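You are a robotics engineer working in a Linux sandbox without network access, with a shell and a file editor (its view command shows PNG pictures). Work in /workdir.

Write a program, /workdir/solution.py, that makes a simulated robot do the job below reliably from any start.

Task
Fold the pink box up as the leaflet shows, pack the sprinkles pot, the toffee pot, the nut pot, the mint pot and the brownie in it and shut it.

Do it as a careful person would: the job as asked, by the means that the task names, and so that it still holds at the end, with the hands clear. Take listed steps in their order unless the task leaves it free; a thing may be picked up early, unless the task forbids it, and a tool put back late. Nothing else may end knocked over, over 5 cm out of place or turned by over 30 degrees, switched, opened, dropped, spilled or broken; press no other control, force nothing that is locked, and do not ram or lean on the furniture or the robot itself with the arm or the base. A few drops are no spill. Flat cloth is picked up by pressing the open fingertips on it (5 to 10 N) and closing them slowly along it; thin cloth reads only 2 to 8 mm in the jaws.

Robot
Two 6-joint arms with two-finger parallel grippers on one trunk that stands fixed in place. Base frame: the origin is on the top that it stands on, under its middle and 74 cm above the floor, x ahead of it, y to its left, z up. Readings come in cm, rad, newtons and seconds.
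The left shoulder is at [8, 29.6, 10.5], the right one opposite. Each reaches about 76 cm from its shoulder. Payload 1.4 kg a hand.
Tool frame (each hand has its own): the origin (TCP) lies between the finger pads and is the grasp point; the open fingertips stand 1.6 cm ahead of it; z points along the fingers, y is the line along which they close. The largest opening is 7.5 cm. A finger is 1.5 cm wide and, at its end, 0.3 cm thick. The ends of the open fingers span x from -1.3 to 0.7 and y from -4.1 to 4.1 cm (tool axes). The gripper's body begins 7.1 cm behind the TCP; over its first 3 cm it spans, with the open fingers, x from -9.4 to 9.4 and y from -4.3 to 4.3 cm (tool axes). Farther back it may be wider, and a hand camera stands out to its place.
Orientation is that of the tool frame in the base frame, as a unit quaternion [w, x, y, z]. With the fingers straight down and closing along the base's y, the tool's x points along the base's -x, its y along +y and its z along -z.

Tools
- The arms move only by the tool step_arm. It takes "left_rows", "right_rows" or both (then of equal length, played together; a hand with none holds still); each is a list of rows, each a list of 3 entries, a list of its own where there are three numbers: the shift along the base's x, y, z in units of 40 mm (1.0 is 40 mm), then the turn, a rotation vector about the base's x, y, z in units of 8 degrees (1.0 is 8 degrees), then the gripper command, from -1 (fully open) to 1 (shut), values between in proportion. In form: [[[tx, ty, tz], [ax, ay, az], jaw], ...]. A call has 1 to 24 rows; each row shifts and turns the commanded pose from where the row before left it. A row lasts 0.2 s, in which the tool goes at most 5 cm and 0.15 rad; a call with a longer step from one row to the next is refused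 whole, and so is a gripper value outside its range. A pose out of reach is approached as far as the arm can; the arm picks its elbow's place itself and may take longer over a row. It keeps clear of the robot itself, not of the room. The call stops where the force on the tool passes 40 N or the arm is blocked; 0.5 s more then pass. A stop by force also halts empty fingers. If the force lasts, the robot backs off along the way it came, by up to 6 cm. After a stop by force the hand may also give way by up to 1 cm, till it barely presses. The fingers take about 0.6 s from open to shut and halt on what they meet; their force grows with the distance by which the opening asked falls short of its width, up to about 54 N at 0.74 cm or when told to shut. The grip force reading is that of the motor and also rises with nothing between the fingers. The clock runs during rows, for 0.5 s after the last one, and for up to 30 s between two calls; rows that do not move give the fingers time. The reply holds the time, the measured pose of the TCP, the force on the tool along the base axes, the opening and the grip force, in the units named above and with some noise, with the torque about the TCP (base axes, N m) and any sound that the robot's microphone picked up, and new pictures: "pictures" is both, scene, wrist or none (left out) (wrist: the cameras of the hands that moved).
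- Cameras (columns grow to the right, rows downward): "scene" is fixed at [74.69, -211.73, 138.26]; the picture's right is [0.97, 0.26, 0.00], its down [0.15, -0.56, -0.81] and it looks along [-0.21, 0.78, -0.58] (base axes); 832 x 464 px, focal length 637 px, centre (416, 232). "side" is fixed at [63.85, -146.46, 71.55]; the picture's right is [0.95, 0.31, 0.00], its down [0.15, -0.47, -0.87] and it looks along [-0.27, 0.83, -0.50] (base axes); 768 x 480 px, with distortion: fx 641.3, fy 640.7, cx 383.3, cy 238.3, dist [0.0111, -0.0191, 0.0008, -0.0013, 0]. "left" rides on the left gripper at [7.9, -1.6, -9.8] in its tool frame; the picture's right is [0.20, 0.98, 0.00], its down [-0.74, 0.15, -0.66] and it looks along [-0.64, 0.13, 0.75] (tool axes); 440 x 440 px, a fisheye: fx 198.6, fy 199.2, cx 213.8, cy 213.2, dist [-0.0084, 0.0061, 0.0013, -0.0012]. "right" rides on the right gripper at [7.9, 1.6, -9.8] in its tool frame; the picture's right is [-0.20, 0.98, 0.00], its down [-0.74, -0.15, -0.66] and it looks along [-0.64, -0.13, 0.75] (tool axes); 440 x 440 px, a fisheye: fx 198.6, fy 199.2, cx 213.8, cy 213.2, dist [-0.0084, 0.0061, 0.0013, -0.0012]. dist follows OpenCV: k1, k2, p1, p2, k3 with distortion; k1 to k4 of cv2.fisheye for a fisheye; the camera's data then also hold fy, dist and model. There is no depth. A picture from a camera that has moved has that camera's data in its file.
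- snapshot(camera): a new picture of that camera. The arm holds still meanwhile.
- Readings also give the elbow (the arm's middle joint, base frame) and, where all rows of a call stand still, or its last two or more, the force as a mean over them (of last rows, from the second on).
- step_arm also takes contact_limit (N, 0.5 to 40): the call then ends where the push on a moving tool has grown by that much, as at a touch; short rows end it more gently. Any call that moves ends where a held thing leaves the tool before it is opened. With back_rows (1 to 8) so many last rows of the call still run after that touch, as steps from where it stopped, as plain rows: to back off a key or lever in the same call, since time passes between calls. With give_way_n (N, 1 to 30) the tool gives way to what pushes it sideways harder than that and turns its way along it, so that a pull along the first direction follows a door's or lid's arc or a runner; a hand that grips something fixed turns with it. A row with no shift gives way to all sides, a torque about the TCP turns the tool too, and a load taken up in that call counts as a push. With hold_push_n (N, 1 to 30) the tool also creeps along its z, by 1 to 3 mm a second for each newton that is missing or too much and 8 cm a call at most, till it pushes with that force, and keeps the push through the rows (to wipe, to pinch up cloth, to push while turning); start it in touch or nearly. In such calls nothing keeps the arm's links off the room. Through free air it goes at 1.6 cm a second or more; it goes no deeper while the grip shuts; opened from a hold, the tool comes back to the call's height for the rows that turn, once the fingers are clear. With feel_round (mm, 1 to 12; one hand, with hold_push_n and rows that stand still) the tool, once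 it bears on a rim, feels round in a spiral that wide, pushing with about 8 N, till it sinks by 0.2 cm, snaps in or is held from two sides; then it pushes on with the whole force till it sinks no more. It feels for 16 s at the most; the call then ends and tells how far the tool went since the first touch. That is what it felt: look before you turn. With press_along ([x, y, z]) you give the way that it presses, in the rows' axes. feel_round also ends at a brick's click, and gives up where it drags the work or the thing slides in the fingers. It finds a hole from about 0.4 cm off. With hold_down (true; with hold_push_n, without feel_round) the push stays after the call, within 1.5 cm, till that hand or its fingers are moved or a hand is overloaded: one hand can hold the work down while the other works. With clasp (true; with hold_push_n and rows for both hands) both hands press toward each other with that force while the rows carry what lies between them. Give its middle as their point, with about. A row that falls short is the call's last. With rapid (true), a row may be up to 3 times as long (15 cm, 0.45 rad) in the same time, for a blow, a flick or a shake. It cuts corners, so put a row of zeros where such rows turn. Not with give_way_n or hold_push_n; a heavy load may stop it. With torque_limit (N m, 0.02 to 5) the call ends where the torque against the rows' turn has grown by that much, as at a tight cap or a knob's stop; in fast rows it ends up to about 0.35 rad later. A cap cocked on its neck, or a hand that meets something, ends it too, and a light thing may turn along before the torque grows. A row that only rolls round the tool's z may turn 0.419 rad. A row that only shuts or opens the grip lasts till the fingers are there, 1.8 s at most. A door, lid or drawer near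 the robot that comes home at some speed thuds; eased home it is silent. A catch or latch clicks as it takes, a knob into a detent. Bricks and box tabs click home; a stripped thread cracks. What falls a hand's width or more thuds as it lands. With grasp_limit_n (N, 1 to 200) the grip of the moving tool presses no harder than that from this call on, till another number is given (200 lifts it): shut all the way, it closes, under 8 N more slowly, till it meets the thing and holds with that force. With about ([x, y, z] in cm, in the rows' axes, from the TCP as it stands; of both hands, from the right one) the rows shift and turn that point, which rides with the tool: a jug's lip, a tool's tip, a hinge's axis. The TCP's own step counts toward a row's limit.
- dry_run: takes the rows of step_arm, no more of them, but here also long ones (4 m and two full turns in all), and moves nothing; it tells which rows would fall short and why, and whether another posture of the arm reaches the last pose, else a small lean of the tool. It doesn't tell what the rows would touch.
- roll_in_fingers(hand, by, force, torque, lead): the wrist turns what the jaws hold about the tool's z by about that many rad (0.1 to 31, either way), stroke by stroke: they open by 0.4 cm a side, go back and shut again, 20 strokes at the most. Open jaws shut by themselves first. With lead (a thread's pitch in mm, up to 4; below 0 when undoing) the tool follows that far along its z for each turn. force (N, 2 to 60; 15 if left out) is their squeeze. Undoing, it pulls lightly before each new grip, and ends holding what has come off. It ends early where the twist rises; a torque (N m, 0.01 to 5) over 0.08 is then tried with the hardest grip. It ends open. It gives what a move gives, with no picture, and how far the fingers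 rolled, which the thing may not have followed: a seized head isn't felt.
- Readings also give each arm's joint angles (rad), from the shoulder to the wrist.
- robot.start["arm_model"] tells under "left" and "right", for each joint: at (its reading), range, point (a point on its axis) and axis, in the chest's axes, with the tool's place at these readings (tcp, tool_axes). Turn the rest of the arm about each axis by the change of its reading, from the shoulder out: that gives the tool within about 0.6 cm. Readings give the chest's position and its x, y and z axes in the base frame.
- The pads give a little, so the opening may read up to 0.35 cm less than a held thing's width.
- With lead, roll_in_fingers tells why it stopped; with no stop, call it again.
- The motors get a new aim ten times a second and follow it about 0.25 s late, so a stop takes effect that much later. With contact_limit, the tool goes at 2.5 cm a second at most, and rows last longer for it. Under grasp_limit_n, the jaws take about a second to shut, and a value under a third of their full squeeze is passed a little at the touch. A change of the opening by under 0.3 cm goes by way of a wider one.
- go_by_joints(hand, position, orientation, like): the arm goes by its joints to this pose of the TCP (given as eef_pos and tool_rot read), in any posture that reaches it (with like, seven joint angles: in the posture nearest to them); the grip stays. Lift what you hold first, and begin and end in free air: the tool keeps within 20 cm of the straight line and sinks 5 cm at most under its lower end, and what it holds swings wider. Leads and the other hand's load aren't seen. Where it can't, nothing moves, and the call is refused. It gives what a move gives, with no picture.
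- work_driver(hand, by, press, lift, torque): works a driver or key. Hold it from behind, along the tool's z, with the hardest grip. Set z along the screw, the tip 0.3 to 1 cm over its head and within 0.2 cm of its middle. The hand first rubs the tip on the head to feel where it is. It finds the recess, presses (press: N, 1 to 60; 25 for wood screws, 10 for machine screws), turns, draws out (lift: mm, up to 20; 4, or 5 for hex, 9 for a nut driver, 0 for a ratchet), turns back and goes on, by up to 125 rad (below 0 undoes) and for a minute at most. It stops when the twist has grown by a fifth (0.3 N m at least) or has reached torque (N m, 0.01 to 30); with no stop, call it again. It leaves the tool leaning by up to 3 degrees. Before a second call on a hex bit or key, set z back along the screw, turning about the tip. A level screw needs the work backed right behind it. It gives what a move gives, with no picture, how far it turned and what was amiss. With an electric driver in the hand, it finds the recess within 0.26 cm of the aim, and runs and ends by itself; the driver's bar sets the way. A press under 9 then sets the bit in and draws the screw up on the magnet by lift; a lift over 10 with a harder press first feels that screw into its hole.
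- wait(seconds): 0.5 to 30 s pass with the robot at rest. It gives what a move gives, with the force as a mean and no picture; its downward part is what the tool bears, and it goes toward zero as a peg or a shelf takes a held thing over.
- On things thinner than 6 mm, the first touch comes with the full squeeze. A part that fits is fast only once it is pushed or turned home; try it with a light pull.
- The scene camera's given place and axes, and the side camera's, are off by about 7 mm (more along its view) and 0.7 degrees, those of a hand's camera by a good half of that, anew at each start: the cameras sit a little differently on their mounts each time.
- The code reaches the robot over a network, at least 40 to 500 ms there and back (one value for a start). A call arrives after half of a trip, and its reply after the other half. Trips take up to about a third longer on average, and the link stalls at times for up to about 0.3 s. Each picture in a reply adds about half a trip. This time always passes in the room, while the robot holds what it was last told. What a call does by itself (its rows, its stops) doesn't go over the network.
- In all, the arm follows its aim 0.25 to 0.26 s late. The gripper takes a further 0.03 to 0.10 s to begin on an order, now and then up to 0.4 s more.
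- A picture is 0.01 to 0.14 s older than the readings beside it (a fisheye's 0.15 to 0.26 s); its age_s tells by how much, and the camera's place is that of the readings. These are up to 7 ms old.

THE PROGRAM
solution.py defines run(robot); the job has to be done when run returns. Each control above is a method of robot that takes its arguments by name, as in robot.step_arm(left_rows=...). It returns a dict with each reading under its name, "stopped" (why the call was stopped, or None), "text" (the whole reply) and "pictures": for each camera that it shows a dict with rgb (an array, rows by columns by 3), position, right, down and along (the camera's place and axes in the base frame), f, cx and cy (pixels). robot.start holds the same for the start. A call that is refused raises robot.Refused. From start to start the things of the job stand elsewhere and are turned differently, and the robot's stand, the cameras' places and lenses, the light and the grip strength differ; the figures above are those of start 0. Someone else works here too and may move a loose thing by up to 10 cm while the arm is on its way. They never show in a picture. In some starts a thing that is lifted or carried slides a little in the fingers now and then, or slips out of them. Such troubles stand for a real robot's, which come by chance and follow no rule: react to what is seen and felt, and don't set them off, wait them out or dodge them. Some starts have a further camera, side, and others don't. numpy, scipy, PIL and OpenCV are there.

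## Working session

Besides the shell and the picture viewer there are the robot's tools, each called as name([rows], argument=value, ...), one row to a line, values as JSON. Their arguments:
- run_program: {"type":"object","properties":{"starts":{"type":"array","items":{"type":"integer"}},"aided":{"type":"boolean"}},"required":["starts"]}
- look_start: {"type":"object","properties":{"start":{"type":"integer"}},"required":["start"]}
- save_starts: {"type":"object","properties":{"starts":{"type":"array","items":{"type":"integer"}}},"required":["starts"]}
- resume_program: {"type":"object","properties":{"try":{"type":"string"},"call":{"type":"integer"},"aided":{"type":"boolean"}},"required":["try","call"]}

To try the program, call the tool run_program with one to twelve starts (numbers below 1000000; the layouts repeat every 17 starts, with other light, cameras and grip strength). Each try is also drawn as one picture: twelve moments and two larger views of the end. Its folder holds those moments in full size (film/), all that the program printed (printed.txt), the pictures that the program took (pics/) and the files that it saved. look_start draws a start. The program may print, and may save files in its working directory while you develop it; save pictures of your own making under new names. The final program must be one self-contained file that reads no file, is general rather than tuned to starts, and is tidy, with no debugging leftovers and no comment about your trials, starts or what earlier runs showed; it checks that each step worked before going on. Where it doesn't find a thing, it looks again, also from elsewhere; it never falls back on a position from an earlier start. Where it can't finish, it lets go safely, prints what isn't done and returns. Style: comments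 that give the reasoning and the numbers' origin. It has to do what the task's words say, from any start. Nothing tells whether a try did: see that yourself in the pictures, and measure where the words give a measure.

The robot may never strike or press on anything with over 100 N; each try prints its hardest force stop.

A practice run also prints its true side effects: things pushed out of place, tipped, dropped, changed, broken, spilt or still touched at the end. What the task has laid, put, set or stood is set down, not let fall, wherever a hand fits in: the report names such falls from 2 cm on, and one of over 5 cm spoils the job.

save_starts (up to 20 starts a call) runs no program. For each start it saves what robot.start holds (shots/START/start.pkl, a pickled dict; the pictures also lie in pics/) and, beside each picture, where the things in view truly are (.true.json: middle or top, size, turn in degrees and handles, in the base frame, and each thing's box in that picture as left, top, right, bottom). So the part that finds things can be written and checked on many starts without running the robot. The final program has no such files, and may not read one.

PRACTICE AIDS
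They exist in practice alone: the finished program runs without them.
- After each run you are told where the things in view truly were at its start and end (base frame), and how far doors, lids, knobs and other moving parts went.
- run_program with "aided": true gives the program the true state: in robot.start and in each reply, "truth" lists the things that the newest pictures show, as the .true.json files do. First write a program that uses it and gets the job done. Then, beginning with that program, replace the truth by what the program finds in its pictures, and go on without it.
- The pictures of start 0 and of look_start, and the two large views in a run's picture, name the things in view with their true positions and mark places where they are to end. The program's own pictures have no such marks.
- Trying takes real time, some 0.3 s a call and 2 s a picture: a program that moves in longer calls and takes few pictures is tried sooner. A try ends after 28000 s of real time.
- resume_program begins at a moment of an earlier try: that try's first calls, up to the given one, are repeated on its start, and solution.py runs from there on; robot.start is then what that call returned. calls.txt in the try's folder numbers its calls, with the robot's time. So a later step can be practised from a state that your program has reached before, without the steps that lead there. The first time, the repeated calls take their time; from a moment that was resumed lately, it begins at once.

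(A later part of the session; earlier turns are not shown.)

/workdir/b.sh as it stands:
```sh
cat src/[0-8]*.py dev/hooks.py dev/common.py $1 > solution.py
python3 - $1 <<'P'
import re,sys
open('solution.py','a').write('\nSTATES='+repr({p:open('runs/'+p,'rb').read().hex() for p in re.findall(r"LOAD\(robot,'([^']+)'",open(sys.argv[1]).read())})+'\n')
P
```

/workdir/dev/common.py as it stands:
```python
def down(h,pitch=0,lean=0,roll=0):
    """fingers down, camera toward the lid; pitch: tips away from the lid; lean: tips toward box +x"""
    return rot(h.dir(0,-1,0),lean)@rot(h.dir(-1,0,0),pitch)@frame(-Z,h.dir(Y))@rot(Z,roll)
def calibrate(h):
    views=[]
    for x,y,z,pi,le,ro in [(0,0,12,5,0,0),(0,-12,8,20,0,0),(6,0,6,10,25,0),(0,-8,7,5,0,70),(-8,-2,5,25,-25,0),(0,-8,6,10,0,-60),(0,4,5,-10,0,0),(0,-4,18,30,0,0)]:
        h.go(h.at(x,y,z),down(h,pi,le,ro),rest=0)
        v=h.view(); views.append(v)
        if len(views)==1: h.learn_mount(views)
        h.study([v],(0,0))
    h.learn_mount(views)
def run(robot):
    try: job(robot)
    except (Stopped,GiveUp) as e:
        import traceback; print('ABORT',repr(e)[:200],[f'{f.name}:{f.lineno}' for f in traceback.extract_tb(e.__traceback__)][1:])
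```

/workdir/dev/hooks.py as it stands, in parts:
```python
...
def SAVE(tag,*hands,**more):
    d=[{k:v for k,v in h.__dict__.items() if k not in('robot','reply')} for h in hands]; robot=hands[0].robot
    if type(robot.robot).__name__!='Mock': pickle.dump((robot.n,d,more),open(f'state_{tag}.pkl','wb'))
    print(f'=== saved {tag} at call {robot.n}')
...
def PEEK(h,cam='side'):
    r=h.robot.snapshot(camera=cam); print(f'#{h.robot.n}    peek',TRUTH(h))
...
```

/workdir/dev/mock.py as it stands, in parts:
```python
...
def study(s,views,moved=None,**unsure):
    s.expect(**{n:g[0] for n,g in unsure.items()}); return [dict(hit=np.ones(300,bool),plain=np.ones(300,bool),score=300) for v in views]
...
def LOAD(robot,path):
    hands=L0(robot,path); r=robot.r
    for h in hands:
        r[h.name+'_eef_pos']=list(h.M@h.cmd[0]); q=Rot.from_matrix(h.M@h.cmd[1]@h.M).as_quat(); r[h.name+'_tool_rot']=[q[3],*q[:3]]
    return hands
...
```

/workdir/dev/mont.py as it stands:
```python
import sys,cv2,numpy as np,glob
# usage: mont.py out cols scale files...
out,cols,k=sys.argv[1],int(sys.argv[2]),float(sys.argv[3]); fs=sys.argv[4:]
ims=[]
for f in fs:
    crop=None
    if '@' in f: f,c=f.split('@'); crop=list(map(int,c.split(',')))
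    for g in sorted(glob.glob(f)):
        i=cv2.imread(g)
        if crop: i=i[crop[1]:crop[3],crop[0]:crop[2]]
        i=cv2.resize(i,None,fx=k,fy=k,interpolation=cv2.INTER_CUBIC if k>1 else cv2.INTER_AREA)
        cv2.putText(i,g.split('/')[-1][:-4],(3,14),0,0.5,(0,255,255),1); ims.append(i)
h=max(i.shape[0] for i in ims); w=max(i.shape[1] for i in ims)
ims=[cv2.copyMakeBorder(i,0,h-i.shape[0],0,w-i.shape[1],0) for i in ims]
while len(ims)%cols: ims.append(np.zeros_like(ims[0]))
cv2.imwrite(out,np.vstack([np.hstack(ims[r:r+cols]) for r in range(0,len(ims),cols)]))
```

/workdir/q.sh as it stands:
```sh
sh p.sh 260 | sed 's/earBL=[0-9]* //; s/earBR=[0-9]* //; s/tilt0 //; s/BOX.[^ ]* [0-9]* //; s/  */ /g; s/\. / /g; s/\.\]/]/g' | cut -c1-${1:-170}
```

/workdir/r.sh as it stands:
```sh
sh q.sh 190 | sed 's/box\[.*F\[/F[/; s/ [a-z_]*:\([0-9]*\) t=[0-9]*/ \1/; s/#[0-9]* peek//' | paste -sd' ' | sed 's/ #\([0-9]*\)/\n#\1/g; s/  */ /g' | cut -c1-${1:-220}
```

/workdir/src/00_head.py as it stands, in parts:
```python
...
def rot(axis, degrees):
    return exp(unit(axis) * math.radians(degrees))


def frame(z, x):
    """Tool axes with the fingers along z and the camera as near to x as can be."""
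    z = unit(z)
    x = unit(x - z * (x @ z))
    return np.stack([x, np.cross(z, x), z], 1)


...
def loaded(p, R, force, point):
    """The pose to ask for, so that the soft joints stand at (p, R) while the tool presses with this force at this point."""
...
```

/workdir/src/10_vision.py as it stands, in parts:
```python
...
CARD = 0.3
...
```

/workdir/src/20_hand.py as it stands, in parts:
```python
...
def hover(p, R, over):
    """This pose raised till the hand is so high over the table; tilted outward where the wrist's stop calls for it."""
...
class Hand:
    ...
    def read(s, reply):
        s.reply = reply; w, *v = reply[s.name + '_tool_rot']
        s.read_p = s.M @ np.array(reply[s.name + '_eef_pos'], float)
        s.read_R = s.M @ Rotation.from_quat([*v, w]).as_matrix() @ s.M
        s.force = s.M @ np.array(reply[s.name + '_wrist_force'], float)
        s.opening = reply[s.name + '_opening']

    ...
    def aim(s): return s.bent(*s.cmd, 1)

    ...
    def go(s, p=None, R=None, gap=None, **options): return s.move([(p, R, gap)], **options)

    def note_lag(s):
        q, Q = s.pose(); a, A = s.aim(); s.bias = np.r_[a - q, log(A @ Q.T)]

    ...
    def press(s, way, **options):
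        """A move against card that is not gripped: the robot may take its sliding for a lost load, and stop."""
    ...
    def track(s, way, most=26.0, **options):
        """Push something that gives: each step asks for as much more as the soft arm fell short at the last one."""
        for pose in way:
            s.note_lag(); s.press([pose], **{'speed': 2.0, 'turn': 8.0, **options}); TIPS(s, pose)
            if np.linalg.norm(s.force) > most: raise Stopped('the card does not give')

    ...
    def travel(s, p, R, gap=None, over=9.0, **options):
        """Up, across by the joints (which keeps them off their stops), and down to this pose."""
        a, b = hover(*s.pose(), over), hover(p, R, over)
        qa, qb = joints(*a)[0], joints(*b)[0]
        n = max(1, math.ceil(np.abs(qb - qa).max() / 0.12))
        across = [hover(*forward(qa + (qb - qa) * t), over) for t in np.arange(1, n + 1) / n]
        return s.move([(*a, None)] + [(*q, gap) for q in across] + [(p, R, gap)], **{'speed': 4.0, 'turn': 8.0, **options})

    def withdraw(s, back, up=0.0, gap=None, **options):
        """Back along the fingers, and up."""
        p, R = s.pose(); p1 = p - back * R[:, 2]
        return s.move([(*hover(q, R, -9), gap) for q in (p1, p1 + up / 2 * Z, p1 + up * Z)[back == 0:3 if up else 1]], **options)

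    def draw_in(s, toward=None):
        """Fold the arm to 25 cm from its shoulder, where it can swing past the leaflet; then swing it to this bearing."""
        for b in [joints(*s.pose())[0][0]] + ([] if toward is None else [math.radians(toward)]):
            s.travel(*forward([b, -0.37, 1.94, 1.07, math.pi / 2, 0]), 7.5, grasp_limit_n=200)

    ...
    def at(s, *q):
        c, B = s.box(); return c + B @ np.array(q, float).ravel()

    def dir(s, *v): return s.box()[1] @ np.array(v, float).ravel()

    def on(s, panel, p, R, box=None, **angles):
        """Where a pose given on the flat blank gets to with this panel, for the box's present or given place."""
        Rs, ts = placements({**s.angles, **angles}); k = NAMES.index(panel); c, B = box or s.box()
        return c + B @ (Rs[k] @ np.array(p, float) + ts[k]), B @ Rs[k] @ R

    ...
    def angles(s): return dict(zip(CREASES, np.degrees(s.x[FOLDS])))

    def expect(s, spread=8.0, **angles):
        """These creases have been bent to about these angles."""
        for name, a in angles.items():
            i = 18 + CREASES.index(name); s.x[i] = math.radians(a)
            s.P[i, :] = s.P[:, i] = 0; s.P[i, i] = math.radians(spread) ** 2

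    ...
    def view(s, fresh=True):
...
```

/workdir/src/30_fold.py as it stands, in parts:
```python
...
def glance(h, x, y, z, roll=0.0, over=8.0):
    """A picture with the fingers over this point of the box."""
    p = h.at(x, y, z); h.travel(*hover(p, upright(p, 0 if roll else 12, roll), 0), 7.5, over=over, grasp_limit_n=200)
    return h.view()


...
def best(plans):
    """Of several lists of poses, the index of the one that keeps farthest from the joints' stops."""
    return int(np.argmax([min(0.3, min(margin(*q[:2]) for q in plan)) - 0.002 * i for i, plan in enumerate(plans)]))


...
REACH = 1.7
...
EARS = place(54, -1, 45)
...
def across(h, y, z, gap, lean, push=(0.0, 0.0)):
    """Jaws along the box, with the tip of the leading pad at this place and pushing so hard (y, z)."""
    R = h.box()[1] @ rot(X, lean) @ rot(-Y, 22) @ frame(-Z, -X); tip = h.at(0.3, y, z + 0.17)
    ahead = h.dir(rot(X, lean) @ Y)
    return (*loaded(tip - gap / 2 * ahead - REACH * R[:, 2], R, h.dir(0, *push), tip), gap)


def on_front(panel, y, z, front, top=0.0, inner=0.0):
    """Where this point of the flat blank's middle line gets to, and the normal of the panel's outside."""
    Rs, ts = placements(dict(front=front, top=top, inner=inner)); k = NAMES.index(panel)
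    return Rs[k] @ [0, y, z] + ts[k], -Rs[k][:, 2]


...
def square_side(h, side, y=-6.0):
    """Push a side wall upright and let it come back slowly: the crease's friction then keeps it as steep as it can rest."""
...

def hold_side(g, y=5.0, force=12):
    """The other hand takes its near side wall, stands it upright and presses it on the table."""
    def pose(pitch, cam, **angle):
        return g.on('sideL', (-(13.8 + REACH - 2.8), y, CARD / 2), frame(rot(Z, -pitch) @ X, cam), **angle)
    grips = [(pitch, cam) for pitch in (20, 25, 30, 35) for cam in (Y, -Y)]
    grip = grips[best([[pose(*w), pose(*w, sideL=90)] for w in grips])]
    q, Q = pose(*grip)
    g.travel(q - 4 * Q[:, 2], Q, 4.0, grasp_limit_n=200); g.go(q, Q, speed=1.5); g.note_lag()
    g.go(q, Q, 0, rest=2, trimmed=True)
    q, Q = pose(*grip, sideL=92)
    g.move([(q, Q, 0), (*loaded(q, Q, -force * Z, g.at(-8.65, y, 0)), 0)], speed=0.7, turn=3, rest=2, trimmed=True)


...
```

resume_program(try="051_start3", call=247, aided=true)

```text
start 3: the program ran to its end; ended at 553 s after 52 calls; force stops 0; side effects: kit box right side is still touched; picture: runs/052_start3/film.png
truly, at the start (base frame, cm): pink box middle [28.0, -39.6, 0.2], turned 65.0 degrees; sprinkles pot middle [63.9, -45.2, 1.4], turned -133.0 degrees; pink box inside top [27.8, -39.6, 0.3], turned 65.0 degrees; toffee pot middle [25.9, -4.9, 1.4], turned -165.0 degrees; nut pot middle [50.9, -29.2, 1.4], turned 129.0 degrees; mint pot middle [53.1, -51.7, 1.4], turned 152.0 degrees; brownie middle [54.9, -60.0, 1.2], turned -46.0 degrees; pink box left side middle [23.2, -49.8, 0.2], turned to 0.0 degrees (shut 90.0, open 0.0); pink box left back ear middle [12.6, -44.8, 0.2], turned to 0.0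 degrees (shut 90.0, open 0.0); black shaft seal middle [28.3, 15.6, 0.7], turned -43.0 degrees; pink box left front ear middle [33.8, -54.8, 0.2], turned to -0.0 degrees (shut 90.0, open 0.0); pink box back wall middle [17.4, -34.6, 0.2], turned to -0.0 degrees (shut 90.0, open 0.0); pink box left lid wing middle [2.6, -39.0, 0.2], turned to 0.0 degrees (shut 90.0, open 0.0); pink box front wall middle [38.6, -44.6, 0.2], turned to -0.0 degrees (shut 90.0, open 0.0); pink box lid middle [7.2, -29.9, 0.2], turned to 0.0 degrees (shut 90.0, open 0.0); pink box wall top middle [41.2, -45.9, 0.2], turned to -0.0 degrees (shut 90.0, open 0.0)
truly, at the end (base frame, cm): pink box middle [23.4, -28.8, 0.2], turned 38.0 degrees; sprinkles pot middle [63.9, -45.2, 1.4], turned -133.0 degrees; pink box inside top [23.3, -28.7, 0.3], turned 38.0 degrees; toffee pot middle [25.2, -2.5, 1.4], turned 168.0 degrees; nut pot middle [50.9, -29.2, 1.4], turned 129.0 degrees; mint pot middle [54.5, -53.9, 1.4], turned 150.0 degrees; brownie middle [54.9, -60.0, 1.2], turned -46.0 degrees; pink box right side middle [30.2, -23.5, 2.7], turned to 90.0 degrees (shut 90.0, open 0.0); pink box right back ear middle [22.0, -16.8, 2.7], turned to 57.5 degrees (shut 90.0, open 0.0); pink box left front ear middle [24.2, -41.0, 3.3], turned to 62.4 degrees (shut 90.0, open 0.0); pink box inner wall middle [33.1, -41.3, 3.3], turned to 4.1 degrees (shut 90.0, open 0.0); pink box front wall middle [30.5, -38.1, 0.3], turned to 4.2 degrees (shut 90.0, open 0.0); pink box right front ear middle [34.5, -33.2, 2.7], turned to 60.1 degrees (shut 90.0, open 0.0); pink box wall top middle [32.2, -40.2, 0.8], turned to 52.9 degrees (shut 90.0, open 0.0); pink box back wall middle [16.2, -19.5, 0.2],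 turned to 0.1 degrees (shut 90.0, open 0.0); pink box left side middle [16.0, -34.5, 2.6], turned to 75.0 degrees (shut 90.0, open 0.0)
truly, parts that move: pink box left side turns from 90 (shut) to 0 (open) degrees: 0 at the start, 0 to 92 on the way, 75 at the end; pink box left back ear turns from 90 (shut) to 0 (open) degrees: 0 at the start, 0 to 73.9 on the way, 73.7 at the end; pink box left front ear turns from 90 (shut) to 0 (open) degrees: -0 at the start, -0 to 62.9 on the way, 62.4 at the end; pink box back wall turns from 90 (shut) to 0 (open) degrees: -0 at the start, -0 to 0.2 on the way, 0.1 at the end; pink box left lid wing turns from 90 (shut) to 0 (open) degrees: 0 at the start, 0 to 1.2 on the way, 1.2 at the end; pink box front wall turns from 90 (shut) to 0 (open) degrees: -0 at the start, -0 to 12.7 on the way, 4.2 at the end; pink box lid turns from 90 (shut) to 0 (open) degrees: 0 at the start, -0.1 to 0 on the way, -0 at the end; pink box wall top turns from 90 (shut) to 0 (open) degrees: -0 at the start, -0 to 95.8 on the way, 52.9 at the end
0 front=4 inner=4 sideL=75 sideR=90 top=53
#284r roll_front:903  t=542 box[-0.45 -8.69  6.59] err[-0.23  0.04  0.21] r[-0.3  0.3  0.4] F[ 1. -1.  2.] o=3.36/3.30 g=0.0  
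      tips [  0.2 -10.3   4.9] [ 0.2 -6.9  5.1] off [-0.1 -0.1  0.1] [-0.1 -0.1  0. ]
#285    peek BOX[23.4,-28.8,0.2] 38 tilt0 earBR=58 earFL=62 earFR=60 front=4 inner=4 sideL=75 sideR=90 top=53
#286r roll_front:903  t=543 box[-0.4  -7.87  5.7 ] err[-0.31  0.11  0.15] r[-0.2  0.5  0.4] F[ 0. -1.  0.] o=3.36/3.30 g=0.3  
      tips [ 0.2 -9.5  4. ] [ 0.2 -6.1  4.2] off [-0.1  0.  -0.1] [-0.1  0.1 -0.1]
#287    peek BOX[23.4,-28.8,0.2] 38 tilt0 earBR=58 earFL=62 earFR=60 front=4 inner=4 sideL=75 sideR=90 top=53
   !! other arm 4.7 5 5 roll_front:903
#288r roll_front:903  t=544 box[-0.22 -7.63  4.91] err[-0.2   0.2   0.17] r[0.2 0.4 0.5] F[-0. -1.  0.] o=3.36/3.30 g=0.1  
      tips [ 0.4 -9.2  3.3] [ 0.4 -5.9  3.4] off [0.1 0.1 0. ] [0.1 0.1 0. ]
#289    peek BOX[23.4,-28.8,0.2] 38 tilt0 earBR=58 earFL=62 earFR=60 front=4 inner=4 sideL=75 sideR=90 top=53
   !! other arm 4.3 5 5 roll_front:903
#290r roll_front:903  t=546 box[-0.28 -7.46  4.04] err[-0.16  0.4   0.15] r[0.9 0.  0.7] F[ 0. -1.  1.] o=3.36/3.30 g=0.0  
      tips [ 0.4 -9.1  2.4] [ 0.4 -5.8  2.5] off [ 0.1  0.2 -0. ] [0.1 0.2 0. ]
#291    peek BOX[23.4,-28.8,0.2] 38 tilt0 earBR=58 earFL=62 earFR=60 front=4 inner=4 sideL=75 sideR=90 top=53
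   !! other arm 4.5 5 5 roll_front:903
#292r roll_front:903  t=546 box[-0.34 -7.73  3.4 ] err[-0.17  0.34  0.2 ] r[ 0.4 -0.2  0.6] F[ 1. -2. -0.] o=3.36/3.30 g=0.0  
      tips [ 0.3 -9.4  1.8] [ 0.3 -6.1  1.8] off [-0.  -0.1  0.1] [ 0.  -0.1  0. ]
#293    peek BOX[23.4,-28.8,0.2] 38 tilt0 earBR=58 earFL=62 earFR=60 front=4 inner=4 sideL=75 sideR=90 top=53
#294r roll_front:904  t=548 box[-0.37 -8.35  3.14] err[-0.21  0.26  0.08] r[ 0.2  0.2 -0. ] F[-0.  3. -1.] o=2.14/2.10 g=0.0  
#295r roll_front:904  t=550 box[-0.46 -8.9   3.01] err[-0.3   0.21  0.05] r[ 0.3  0.3 -0.5] F[-1.  2. -0.] o=0.0/0.00 g=25.3  
#296    peek BOX[23.4,-28.8,0.2] 38 tilt0 earBR=58 earFL=62 earFR=60 front=4 inner=4 sideL=75 sideR=90 top=53
#297r roll_front:905  t=551 box[-0.4  -8.86  3.06] err[-0.26  0.27  0.09] r[ 0.3  0.4 -0.3] F[-1.  2. -1.] o=3.01/3.00 g=0.1  
#298r roll_front:905  t=552 box[-0.2  -9.39  9.16] err[ 0.2  -0.52  0.1 ] r[-1.2 -0.8 -0.4] F[ 1. -0. -1.] o=3.01/3.00 g=0.1  
#299    peek BOX[23.4,-28.8,0.2] 38 tilt0 earBR=58 earFL=62 earFR=60 front=4 inner=4 sideL=75 sideR=90 top=53
=== saved d at call 299
```

```bash
cd /workdir && sh r.sh | sed 's/tips .*\] \[\(.*\)\] off .*\] \[/tip \1 [/'; python3 dev/mont.py m.png 5 2.4 "$(ls -d runs/* | tail -1)/pics/*_side.png@320,180,440,290"
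```

```text
runs/052_start3 23:26:41
#248r 1017 F[ 2 -2 3] o=7.48/7.50 g=0.1 ['the left forearm leant on something, up to 4 N']
#249r 1017 F[ 0 -2 1] o=7.49/7.50 g=0.1 
#250l 1018 F[-1 3 11] o=0.0/0.00 g=38.7 
#251l 1018 F[ 0 -1 -1] o=7.49/7.50 g=0.0 
#252 fit l 61/88+213/301 box[23.7 27.9] 141.4 | T: earFL=62 earFR=61 sideL=75 sideR=74
#253l 885 F[ 0 -5 -1] o=4.0/4.00 g=0.0 
#254l 885 F[-1 6 -0] o=4.0/4.00 g=0.0 
#255l 886 F[-1 4 -1] o=0.17/0.00 g=57.3 
#256l 888 F[-0 -1 8] o=0.17/0.00 g=57.4 earFL=62 earFR=60 front=4 sideL=75 sideR=90
#258r 1021 F[-1 3 -2] o=7.49/7.50 g=0.1 
#259 fit r 51/102+115/172 box[ 24.2 -28.3] 38.7 sideR=92~0.7 | T: earFL=62 earFR=60 front=4 inner=5 sideR=90 top=52 === saved a at call 259
#260r 902 F[-0 1 -0] o=3.34/3.30 g=0.1 
#261r 902 F[-0 -1 2] o=3.34/3.30 g=0.0 
#262r 903 F[-1 -3 0] o=3.33/3.30 g=0.0 tip  0.1 -15.5 2.8 [-0.2 -0.1 -0.3] earFL=62 earFR=60 front=4 inner=6 sideR=90 top=64
#264r 903 F[-0 -4 -0] o=3.33/3.30 g=0.0 tip  0.3 -15.2 4  [-0 -0.4 -0.3] earFL=62 earFR=60 front=5 inner=6 sideR=90 top=70
#266r 903 F[ 0 -4 0] o=3.3/3.30 g=0.1 tip  0.6 -14.2 5.2 [ 0.3 -0.3 0 ] earFL=62 earFR=60 front=5 inner=8 sideR=90 top=83
#268r 903 F[ 1 -3 2] o=3.33/3.30 g=0.1 tip  0.4 -12.6 6.2 [0.1 0.3 0.2] earFL=62 earFR=60 front=5 inner=10 sideR=90 top=96
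#270r 903 F[ 0 -3 0] o=3.36/3.30 g=0.7 tip  0.2 -11.4 6.7 [-0.1 0.3 0 ] earFL=62 earFR=60 front=5 inner=7 sideR=90 top=74
#272r 903 F[-0 -3 1] o=3.36/3.30 g=1.1 tip  0.3 -10.4 7  [ 0 -0 0] earFL=62 earFR=60 front=5 inner=8 sideR=90 top=83
#274r 903 F[ 0 -2 1] o=3.36/3.30 g=0.0 tip  0.3 -8.8 7.1 [0 0.3 0 ] earFL=62 earFR=60 front=5 inner=4 sideL=75 sideR=90 top=53
#276r 903 F[ 0 -2 1] o=3.36/3.30 g=0.1 tip  0.1 -7.4 7.1 [-0.2 0.4 0.1] earFL=62 earFR=60 front=4 inner=4 sideL=75 sideR=90 top=53
#278r 903 F[ 0 -2 1] o=3.36/3.30 g=0.1 tip  0.2 -7.4 6.4 [-0.1 0 -0 ] earFL=62 earFR=60 front=4 inner=4 sideL=75 sideR=90 top=53
#280r 903 F[ 0 -3 1] o=3.36/3.30 g=0.1 tip  0.3 -7.4 5.9 [ 0 -0.2 -0 ] earFL=62 earFR=60 front=4 inner=4 sideL=75 sideR=90 top=53
#282r 903 F[ 0 -2 2] o=3.36/3.30 g=0.0 tip  0.3 -6.9 5.5 [ 0 0 -0] earFL=62 earFR=60 front=4 inner=4 sideL=75 sideR=90 top=53
#284r 903 F[ 1 -1 2] o=3.36/3.30 g=0.0 tip  0.2 -6.9 5.1 [-0.1 -0.1 0 ] earFL=62 earFR=60 front=4 inner=4 sideL=75 sideR=90 top=53
#286r 903 F[ 0 -1 0] o=3.36/3.30 g=0.3 tip  0.2 -6.1 4.2 [-0.1 0.1 -0.1] earFL=62 earFR=60 front=4 inner=4 sideL=75 sideR=90 top=53 !! other arm 4.7 5 5 roll_front:903
#288r 903 F[-0 -1 0] o=3.36/3.30 g=0.1 tip  0.4 -5.9 3.4 [0.1 0.1 0 ] earFL=62 earFR=60 front=4 inner=4 sideL=75 sideR=90 top=53 !! other arm 4.3 5 5 roll_front:903
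#290r 903 F[ 0 -1 1] o=3.36/3.30 g=0.0 tip  0.4 -5.8 2.5 [0.1 0.2 0 ] earFL=62 earFR=60 front=4 inner=4 sideL=75 sideR=90 top=53 !! other arm 4.5 5 5 roll_front:903
#292r 903 F[ 1 -2 -0] o=3.36/3.30 g=0.0 tip  0.3 -6.1 1.8 [ 0 -0.1 0 ] earFL=62 earFR=60 front=4 inner=4 sideL=75 sideR=90 top=53
#294r 904 F[-0 3 -1] o=2.14/2.10 g=0.0 
#295r 904 F[-1 2 -0] o=0.0/0.00 g=25.3 earFL=62 earFR=60 front=4 inner=4 sideL=75 sideR=90 top=53
#297r 905 F[-1 2 -1] o=3.01/3.00 g=0.1 
#298r 905 F[ 1 -0 -1] o=3.01/3.00 g=0.1 earFL=62 earFR=60 front=4 inner=4 sideL=75 sideR=90 top=53 === saved d at call 299
```

View /workdir/m.png

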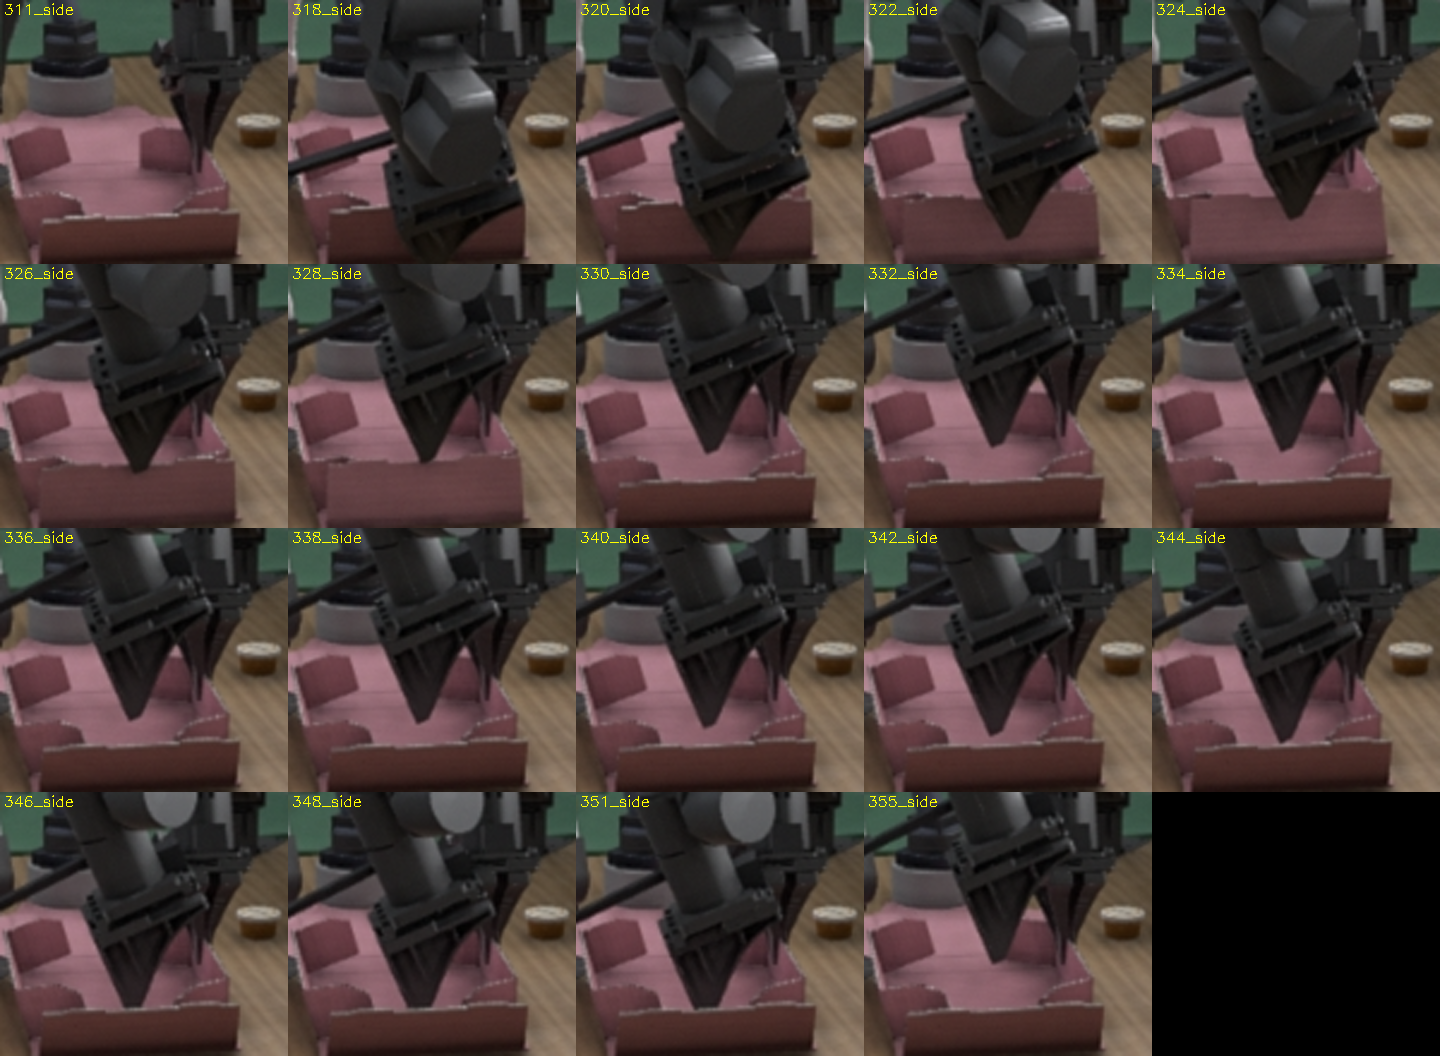

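```bash
cd /workdir
python3 - <<'E'
s=open('src/30_fold.py').read()
a=s.index('def hold_side(')
s=s[:a]+'''def hold_side(g, y=4.0):
    """The other hand takes its near side wall and presses it on the table."""
    def pose(pitch, cam, **angle):
        return g.on('sideL', (-(13.8 + REACH - 2.8), y, CARD / 2), frame(rot(Z, -pitch) @ X, cam), **angle)
    grips = [(pitch, cam) for pitch in (20, 25, 30, 35) for cam in (Y, -Y)]
    q, Q = pose(*grips[best([[pose(*w), pose(*w, sideL=90)] for w in grips])])
    g.travel(q - 4 * Q[:, 2], Q, 4.0, grasp_limit_n=200); g.go(q, Q, speed=1.5); g.note_lag()
    g.go(q, Q, 0, rest=2, trimmed=True)
    g.go(*loaded(q, Q, -12 * Z, g.at(-8.65, y, 0)), speed=0.7, turn=3, rest=2, trimmed=True)


def turn_side(g, degrees):
    """Stand the wall that the other hand holds more upright, by so much."""
    p, R = g.aim(); at = g.at(-8.65, 0, CARD / 2); H = rot(g.dir(Y), degrees)
    g.go(at + H @ (p - at), H @ R, turn=4, rest=1)


def roll_front(h, g):
    """Push the front wall up by its creased inner wall, press that over the ears, and squeeze the two together."""
    front, bend, gap = h.angles['front'], h.angles['top'] + h.angles['inner'], 3.3
    def pose(front, bend, lean):
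        tip, _ = on_front('inner', -16.4, 0, front, bend - 8, 8)
        tip -= 0.3 * np.clip((190 - front - bend) / 20, 0, 1) * rot(X, lean) @ Y
        return across(h, tip[1], tip[2], gap, lean)
    rise = [pose(front + (92 - front) * t, bend - 12 * t, 26 - 20 * t) for t in np.linspace(0, 1, 8)]
    over = [pose(92, bend, 3) for bend in (65, 80, 92, 105)]
    down = [across(h, y, z, gap, lean) for y, z, lean in ((-6.2, 4.1, 3), (-6.0, 3.2, 2), (-6.0, 2.3, 0), (-6.0, 1.6, 0))]
    p, R, _ = rise[0]; p = p + h.dir(0, -2.0, 0)
    h.travel(*hover(p - 5 * R[:, 2], R, 0), gap, over=10); h.go(p, R, speed=2)
    h.track(rise[:6]); PEEK(h); turn_side(g, 17); PEEK(h)
    for w in rise[6:] + over + down: h.track([w], most=32); PEEK(h)
    h.note_lag(); h.press([across(h, -7.2, 1.5, 2.1, 0), (*across(h, -8.2, 1.4, 1.1, 0)[:2], 0)], speed=0.6, rest=3, grasp_limit_n=35); PEEK(h)
    h.go(None, None, 3, grasp_limit_n=200); h.withdraw(0, 6); PEEK(h)
'''
open('src/30_fold.py','w').write(s)
E
cat > dev/e1.py <<'E'
def job(robot):
    h,g=LOAD(robot,'052_start3/state_a.pkl')
    turn_side(g,-17); PEEK(h)
    h.study([h.view()],(.5,1),sideR=(75,),front=(8,))
    roll_front(h,g)
    SAVE('d',h,g)
E
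cat > s.sh <<'E'
sh r.sh | sed 's/tips .*\] \[\(.*\)\] off .*\] \[/tip \1 [/; s/!! other arm [0-9. ]* [a-z_]*:[0-9]*//'
E
sh b.sh dev/e1.py; python3 dev/mock.py 3 | grep -v 'other arm [345]'
```

```text
mock done
```

resume_program(try="052_start3", call=259, aided=true)

```text
start 3: the program ran to its end; ended at 547 s after 27 calls; force stops 1, the hardest at 48 N; side effects: kit box front is still touched; kit box inner is still touched; kit box right side is still touched; picture: runs/053_start3/film.png
truly, at the start (base frame, cm): pink box middle [28.0, -39.6, 0.2], turned 65.0 degrees; sprinkles pot middle [63.9, -45.2, 1.4], turned -133.0 degrees; pink box inside top [27.8, -39.6, 0.3], turned 65.0 degrees; toffee pot middle [25.9, -4.9, 1.4], turned -165.0 degrees; nut pot middle [50.9, -29.2, 1.4], turned 129.0 degrees; mint pot middle [53.1, -51.7, 1.4], turned 152.0 degrees; brownie middle [54.9, -60.0, 1.2], turned -46.0 degrees; pink box left side middle [23.2, -49.8, 0.2], turned to 0.0 degrees (shut 90.0, open 0.0); pink box left back ear middle [12.6, -44.8, 0.2], turned to 0.0 degrees (shut 90.0, open 0.0); black shaft seal middle [28.3, 15.6, 0.7], turned -43.0 degrees; pink box left front ear middle [33.8, -54.8, 0.2], turned to -0.0 degrees (shut 90.0, open 0.0); pink box back wall middle [17.4, -34.6, 0.2], turned to -0.0 degrees (shut 90.0, open 0.0); pink box left lid wing middle [2.6, -39.0, 0.2], turned to 0.0 degrees (shut 90.0, open 0.0); pink box front wall middle [38.6, -44.6, 0.2], turned to -0.0 degrees (shut 90.0, open 0.0); pink box lid middle [7.2, -29.9, 0.2], turned to 0.0 degrees (shut 90.0, open 0.0); pink box wall top middle [41.2, -45.9, 0.2], turned to -0.0 degrees (shut 90.0, open 0.0)
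truly, at the end (base frame, cm): pink box middle [23.3, -28.6, 0.2], turned 37.0 degrees; sprinkles pot middle [63.9, -45.2, 1.4], turned -133.0 degrees; pink box inside top [23.2, -28.5, 0.3], turned 37.0 degrees; toffee pot middle [25.2, -2.5, 1.4], turned 168.0 degrees; nut pot middle [50.9, -29.2, 1.4], turned 129.0 degrees; mint pot middle [54.5, -53.9, 1.4], turned 150.0 degrees; brownie middle [54.9, -60.0, 1.2], turned -46.0 degrees; pink box wall top middle [29.4, -36.5, 5.2], turned to 91.1 degrees (shut 90.0, open 0.0); pink box inner wall middle [27.7, -34.3, 5.1], turned to 15.8 degrees (shut 90.0, open 0.0); pink box front wall middle [29.2, -36.4, 2.7], turned to 77.2 degrees (shut 90.0, open 0.0); pink box right side middle [30.2, -23.4, 2.7], turned to 90.0 degrees (shut 90.0, open 0.0); pink box right back ear middle [22.0, -16.6, 2.7], turned to 57.5 degrees (shut 90.0, open 0.0); pink box left front ear middle [23.2, -38.2, 2.6], turned to 115.3 degrees (shut 90.0, open 0.0); pink box back wall middle [16.2, -19.3, 0.2], turned to 0.0 degrees (shut 90.0, open 0.0); pink box left side middle [16.5, -33.8, 2.7], turned to 92.0 degrees (shut 90.0, open 0.0); pink box left back ear middle [12.9, -24.5, 2.6], turned to 73.7 degrees (shut 90.0, open 0.0)
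truly, parts that move: pink box left side turns from 90 (shut) to 0 (open) degrees: 0 at the start, 0 to 92 on the way, 92 at the end; pink box left back ear turns from 90 (shut) to 0 (open) degrees: 0 at the start, 0 to 73.8 on the way, 73.7 at the end; pink box left front ear turns from 90 (shut) to 0 (open) degrees: -0 at the start, -0 to 125.1 on the way, 115.3 at the end; pink box back wall turns from 90 (shut) to 0 (open) degrees: -0 at the start, -0 to 0.2 on the way, 0 at the end; pink box left lid wing turns from 90 (shut) to 0 (open) degrees: 0 at the start, 0 to 1.2 on the way, 1.2 at the end; pink box front wall turns from 90 (shut) to 0 (open) degrees: -0 at the start, -0 to 84.8 on the way, 77.2 at the end; pink box lid turns from 90 (shut) to 0 (open) degrees: 0 at the start, -0.1 to 0 on the way, -0 at the end; pink box wall top turns from 90 (shut) to 0 (open) degrees: -0 at the start, -0 to 94.4 on the way, 91.1 at the end
3.4,-28.7,0.2] 37 tilt0 earBL=74 earBR=58 earFL=70 earFR=87 front=46 inner=7 sideR=90 top=77
#274r roll_front:908  t=541 box[ -0.34 -11.12   8.47] err[ 0.06 -0.63  0.13] r[-1.3 -0.8  1.2] F[-0. -3.  2.] o=3.29/3.30 g=0.1  
      tips [  0.3 -12.5   6.7] [ 0.3 -9.3  7.2] off [-0.  -0.1  0.1] [-0.  -0.1  0.1]
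#275    peek BOX[23.3,-28.6,0.2] 37 tilt0 earBR=58 earFL=78 earFR=88 front=56 inner=7 sideL=71 sideR=90 top=77
#276r roll_front:908  t=542 box[-0.3  -9.68  8.45] err[ 0.09 -0.68  0.22] r[-1.5 -0.6  1.1] F[-1. -3.  4.] o=3.29/3.30 g=0.0  
      tips [  0.3 -11.2   6.7] [ 0.3 -7.9  7. ] off [ 0.  -0.1  0.1] [ 0.  -0.1  0.1]
#277    peek BOX[23.3,-28.6,0.2] 37 tilt0 earBR=58 earFL=95 earFR=88 front=68 inner=8 sideL=71 sideR=90 top=77
#278r roll_front:908  t=543 box[-0.35 -8.55  8.13] err[ 0.06 -0.07  0.38] r[-0.3 -0.7  0.7] F[-0. -2.  6.] o=3.31/3.30 g=0.2  
      tips [  0.3 -10.1   6.4] [ 0.3 -6.8  6.7] off [-0.   0.6  0.1] [-0.   0.6  0.2]
#279    peek BOX[23.3,-28.6,0.2] 37 tilt0 earBR=58 earFL=112 earFR=89 front=78 inner=8 sideL=74 sideR=90 top=77
#280r roll_front:908  t=544 box[-0.46 -7.94  7.56] err[-0.07  0.9   0.49] r[ 2.1 -0.6 -0.1] F[ 0. -0. 10.] o=3.35/3.30 g=0.9  
      tips [ 0.2 -9.5  5.8] [ 0.2 -6.1  6.1] off [-0.1  1.   0. ] [-0.1  1.   0.2]
#281    peek BOX[23.3,-28.6,0.2] 37 tilt0 earBR=58 earFL=125 earFR=89 front=85 inner=8 sideL=80 sideR=90 top=80
#282r roll_front:908  t=545 box[-0.48 -8.47  6.99] err[-0.22  1.1   0.46] r[ 2.7 -0.4 -1. ] F[-1.  1.  7.] o=3.35/3.30 g=0.9  
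      tips [  0.1 -10.1   5.3] [ 0.2 -6.7  5.5] off [-0.2  0.2 -0. ] [-0.1  0.2 -0. ]
#283    peek BOX[23.3,-28.6,0.2] 37 tilt0 earBR=58 earFL=114 earFR=89 front=77 inner=10 sideL=91 sideR=90 top=94
#284r roll_front:908  t=546 box[-0.43 -8.46  6.71] err[-0.33  1.25  0.63] r[ 3.  -0.1 -1.5] F[-3.  1. 24.] o=3.33/3.30 g=0.9  
      tips [  0.2 -10.    5. ] [ 0.2 -6.7  5.2] off [-0.1  0.1  0.2] [-0.1  0.2  0.2]
#285    peek BOX[23.3,-28.6,0.2] 37 tilt0 earBR=58 earFL=115 earFR=89 front=77 inner=12 sideL=91 sideR=90 top=94
#286r roll_front:908  t=547 box[-0.36 -8.35  6.87] err[0. 0. 0.] r[0. 0. 0.] F[-2.  1. 18.] o=3.33/3.30 g=0.7 stopped in row 1 (right hand): the force on the tool passed its limit at 48 N (the readings are from after the 
ABORT Stopped('stopped in row 1 (right hand): the force on the tool passed its limit at 48 N (the readings are from after the stop); the commanded pose is now the measured one') ['job:1024', 'roll_front:908', 'track:473', 'press:468']
```

```bash
cd /workdir && sh s.sh
```

```text
runs/053_start3 23:30:35
#260l 892 F[-0 -1 8] o=0.2/0.00 g=57.5 earFL=62 earFR=60 front=11 inner=5 sideR=74 top=52
#262 fit r 87/99+116/174 box[ 24.3 -28.3] 38.4 sideR=77~0.9 front=10~0.8 | T: earFL=62 earFR=60 front=11 inner=5 sideR=73 top=52
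#263r 906 F[ 0 -0 1] o=3.34/3.30 g=0.0 
#264r 906 F[-1 1 0] o=3.34/3.30 g=0.1 
#265r 907 F[ 0 -2 -1] o=3.34/3.30 g=0.1 tip  0.1 -15.4 2.7 [-0.2 -0 -0.2]
#266r 907 F[ 0 -3 -1] o=3.34/3.30 g=0.1 tip  0.6 -14.8 4.1 [ 0.3 0 -0 ]
#267r 907 F[ 0 -3 0] o=3.33/3.30 g=0.0 tip  0.4 -14.1 5.2 [ 0.1 -0.2 0 ]
#268r 907 F[ 1 -3 0] o=3.33/3.30 g=0.0 tip  0.4 -13.2 5.8 [ 0.1 -0.3 -0.2]
#269r 907 F[ 1 -4 0] o=3.33/3.30 g=0.0 tip  0.3 -11.9 6.6 [ 0 -0.2 0 ]
#270r 907 F[ 0 -3 1] o=3.31/3.30 g=0.0 tip  0.2 -10.5 7.1 [-0.1 -0 0.1] earFL=71 earFR=73 front=48 inner=7 sideL=70 sideR=73 top=76
#272l 892 F[-1 4 6] o=0.2/0.00 g=56.9 earFL=70 earFR=87 front=46 inner=7 sideR=90 top=77
#274r 908 F[-0 -3 2] o=3.29/3.30 g=0.1 tip  0.3 -9.3 7.2 [-0 -0.1 0.1] earFL=78 earFR=88 front=56 inner=7 sideL=71 sideR=90 top=77
#276r 908 F[-1 -3 4] o=3.29/3.30 g=0.0 tip  0.3 -7.9 7  [ 0 -0.1 0.1] earFL=95 earFR=88 front=68 inner=8 sideL=71 sideR=90 top=77
#278r 908 F[-0 -2 6] o=3.31/3.30 g=0.2 tip  0.3 -6.8 6.7 [-0 0.6 0.2] earFL=112 earFR=89 front=78 inner=8 sideL=74 sideR=90 top=77
#280r 908 F[ 0 -0 10] o=3.35/3.30 g=0.9 tip  0.2 -6.1 6.1 [-0.1 1 0.2] earFL=125 earFR=89 front=85 inner=8 sideL=80 sideR=90 top=80
#282r 908 F[-1 1 7] o=3.35/3.30 g=0.9 tip  0.2 -6.7 5.5 [-0.1 0.2 -0 ] earFL=114 earFR=89 front=77 inner=10 sideL=91 sideR=90 top=94
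#284r 908 F[-3 1 24] o=3.33/3.30 g=0.9 tip  0.2 -6.7 5.2 [-0.1 0.2 0.2] earFL=115 earFR=89 front=77 inner=12 sideL=91 sideR=90 top=94
#286r 908 F[-2 1 18] o=3.33/3.30 g=0.7 stopped in row 1 (right hand): the force on the tool passed its limit at 48 N (the readings ABORT Stopped('stopped in row 1 (right hand): the force on the tool passed its limit at 4
```

```bash
cd /workdir
python3 - <<'E'
s=open('src/30_fold.py').read()
a=s.index('def roll_front(')
s=s[:a]+'''def roll_front(h, g):
    """Push the front wall up against the side that the other hand holds, press the inner wall over the ears, and squeeze the two together."""
    gap = 3.6
    def under(front, lean, more=0.0):
        edge, _ = on_front('inner', -19.8, 0, front); ahead, down = rot(X, lean) @ Y, rot(X, lean) @ -Z
        depth = min(2.7, (edge[2] - 0.55 - gap * ahead[2]) / -down[2])
        tip = edge + depth * down - (0.3 + 0.2 * depth) * ahead + more * Y
        return across(h, tip[1], tip[2], gap, lean)
    def over(bend, lean):
        tip, _ = on_front('inner', -17.1, 0, 91, 0.85 * bend, 0.15 * bend)
        tip -= 0.3 * np.clip((100 - bend) / 20, 0, 1) * rot(X, lean) @ Y
        return across(h, tip[1], tip[2], gap, lean)
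    down = [across(h, y, z, gap, lean) for y, z, lean in ((-6.0, 4.3, 3), (-5.8, 3.4, 2), (-5.7, 2.4, 0), (-5.7, 1.6, 0))]
    start = h.angles['front']; p, R, _ = under(start, 20, -1.5)
    h.travel(p + 0.3 * Z, R, gap, over=9)
    h.track([under(a, 20) for a in np.linspace(start, 70, 5)]); PEEK(h); turn_side(g, 17); PEEK(h)
    for w in [under(80, 20)] + [over(*w) for w in ((0, 18), (15, 15), (30, 12), (45, 9), (60, 6), (75, 3), (90, 3), (105, 3))] + down: h.track([w], most=32); PEEK(h)
    h.note_lag(); h.press([across(h, -7.2, 1.5, 2.1, 0), (*across(h, -8.2, 1.4, 1.1, 0)[:2], 0)], speed=0.6, rest=3, grasp_limit_n=35); PEEK(h)
    h.go(None, None, 3, grasp_limit_n=200); h.withdraw(0, 6); PEEK(h)
'''
s=s.replace("g.go(*loaded(q, Q, -12 * Z","g.go(*loaded(q, Q, -20 * Z").replace("def hold_side(g, y=4.0)","def hold_side(g, y=3.5)")
open('src/30_fold.py','w').write(s)
E
cat > dev/e1.py <<'E'
def job(robot):
    h,g=LOAD(robot,'046_start3/state_b.pkl')
    square_side(h,-1)
    h.draw_in(-50)
    p,R=g.pose(); g.go(p+.5*Z,R,speed=1,turn=3); g.withdraw(3,6,7.5)
    g.expect(5,sideL=68,sideR=75); g.study([g.view()],(.5,1))
    hold_side(g); PEEK(h)
    h.study([glance(h,-2,-13,13,60,over=11)],(.5,1),sideR=(68,),front=(33,))
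    SAVE('a',h,g)
    roll_front(h,g)
    SAVE('d',h,g)
E
sed -i 's/turn_side(g, 17)/turn_side(g, 91 - g.angles["sideL"])/' src/30_fold.py
sh b.sh dev/e1.py; python3 dev/mock.py 3 | grep -v 'other arm [345]'
```

```text
mock done
```

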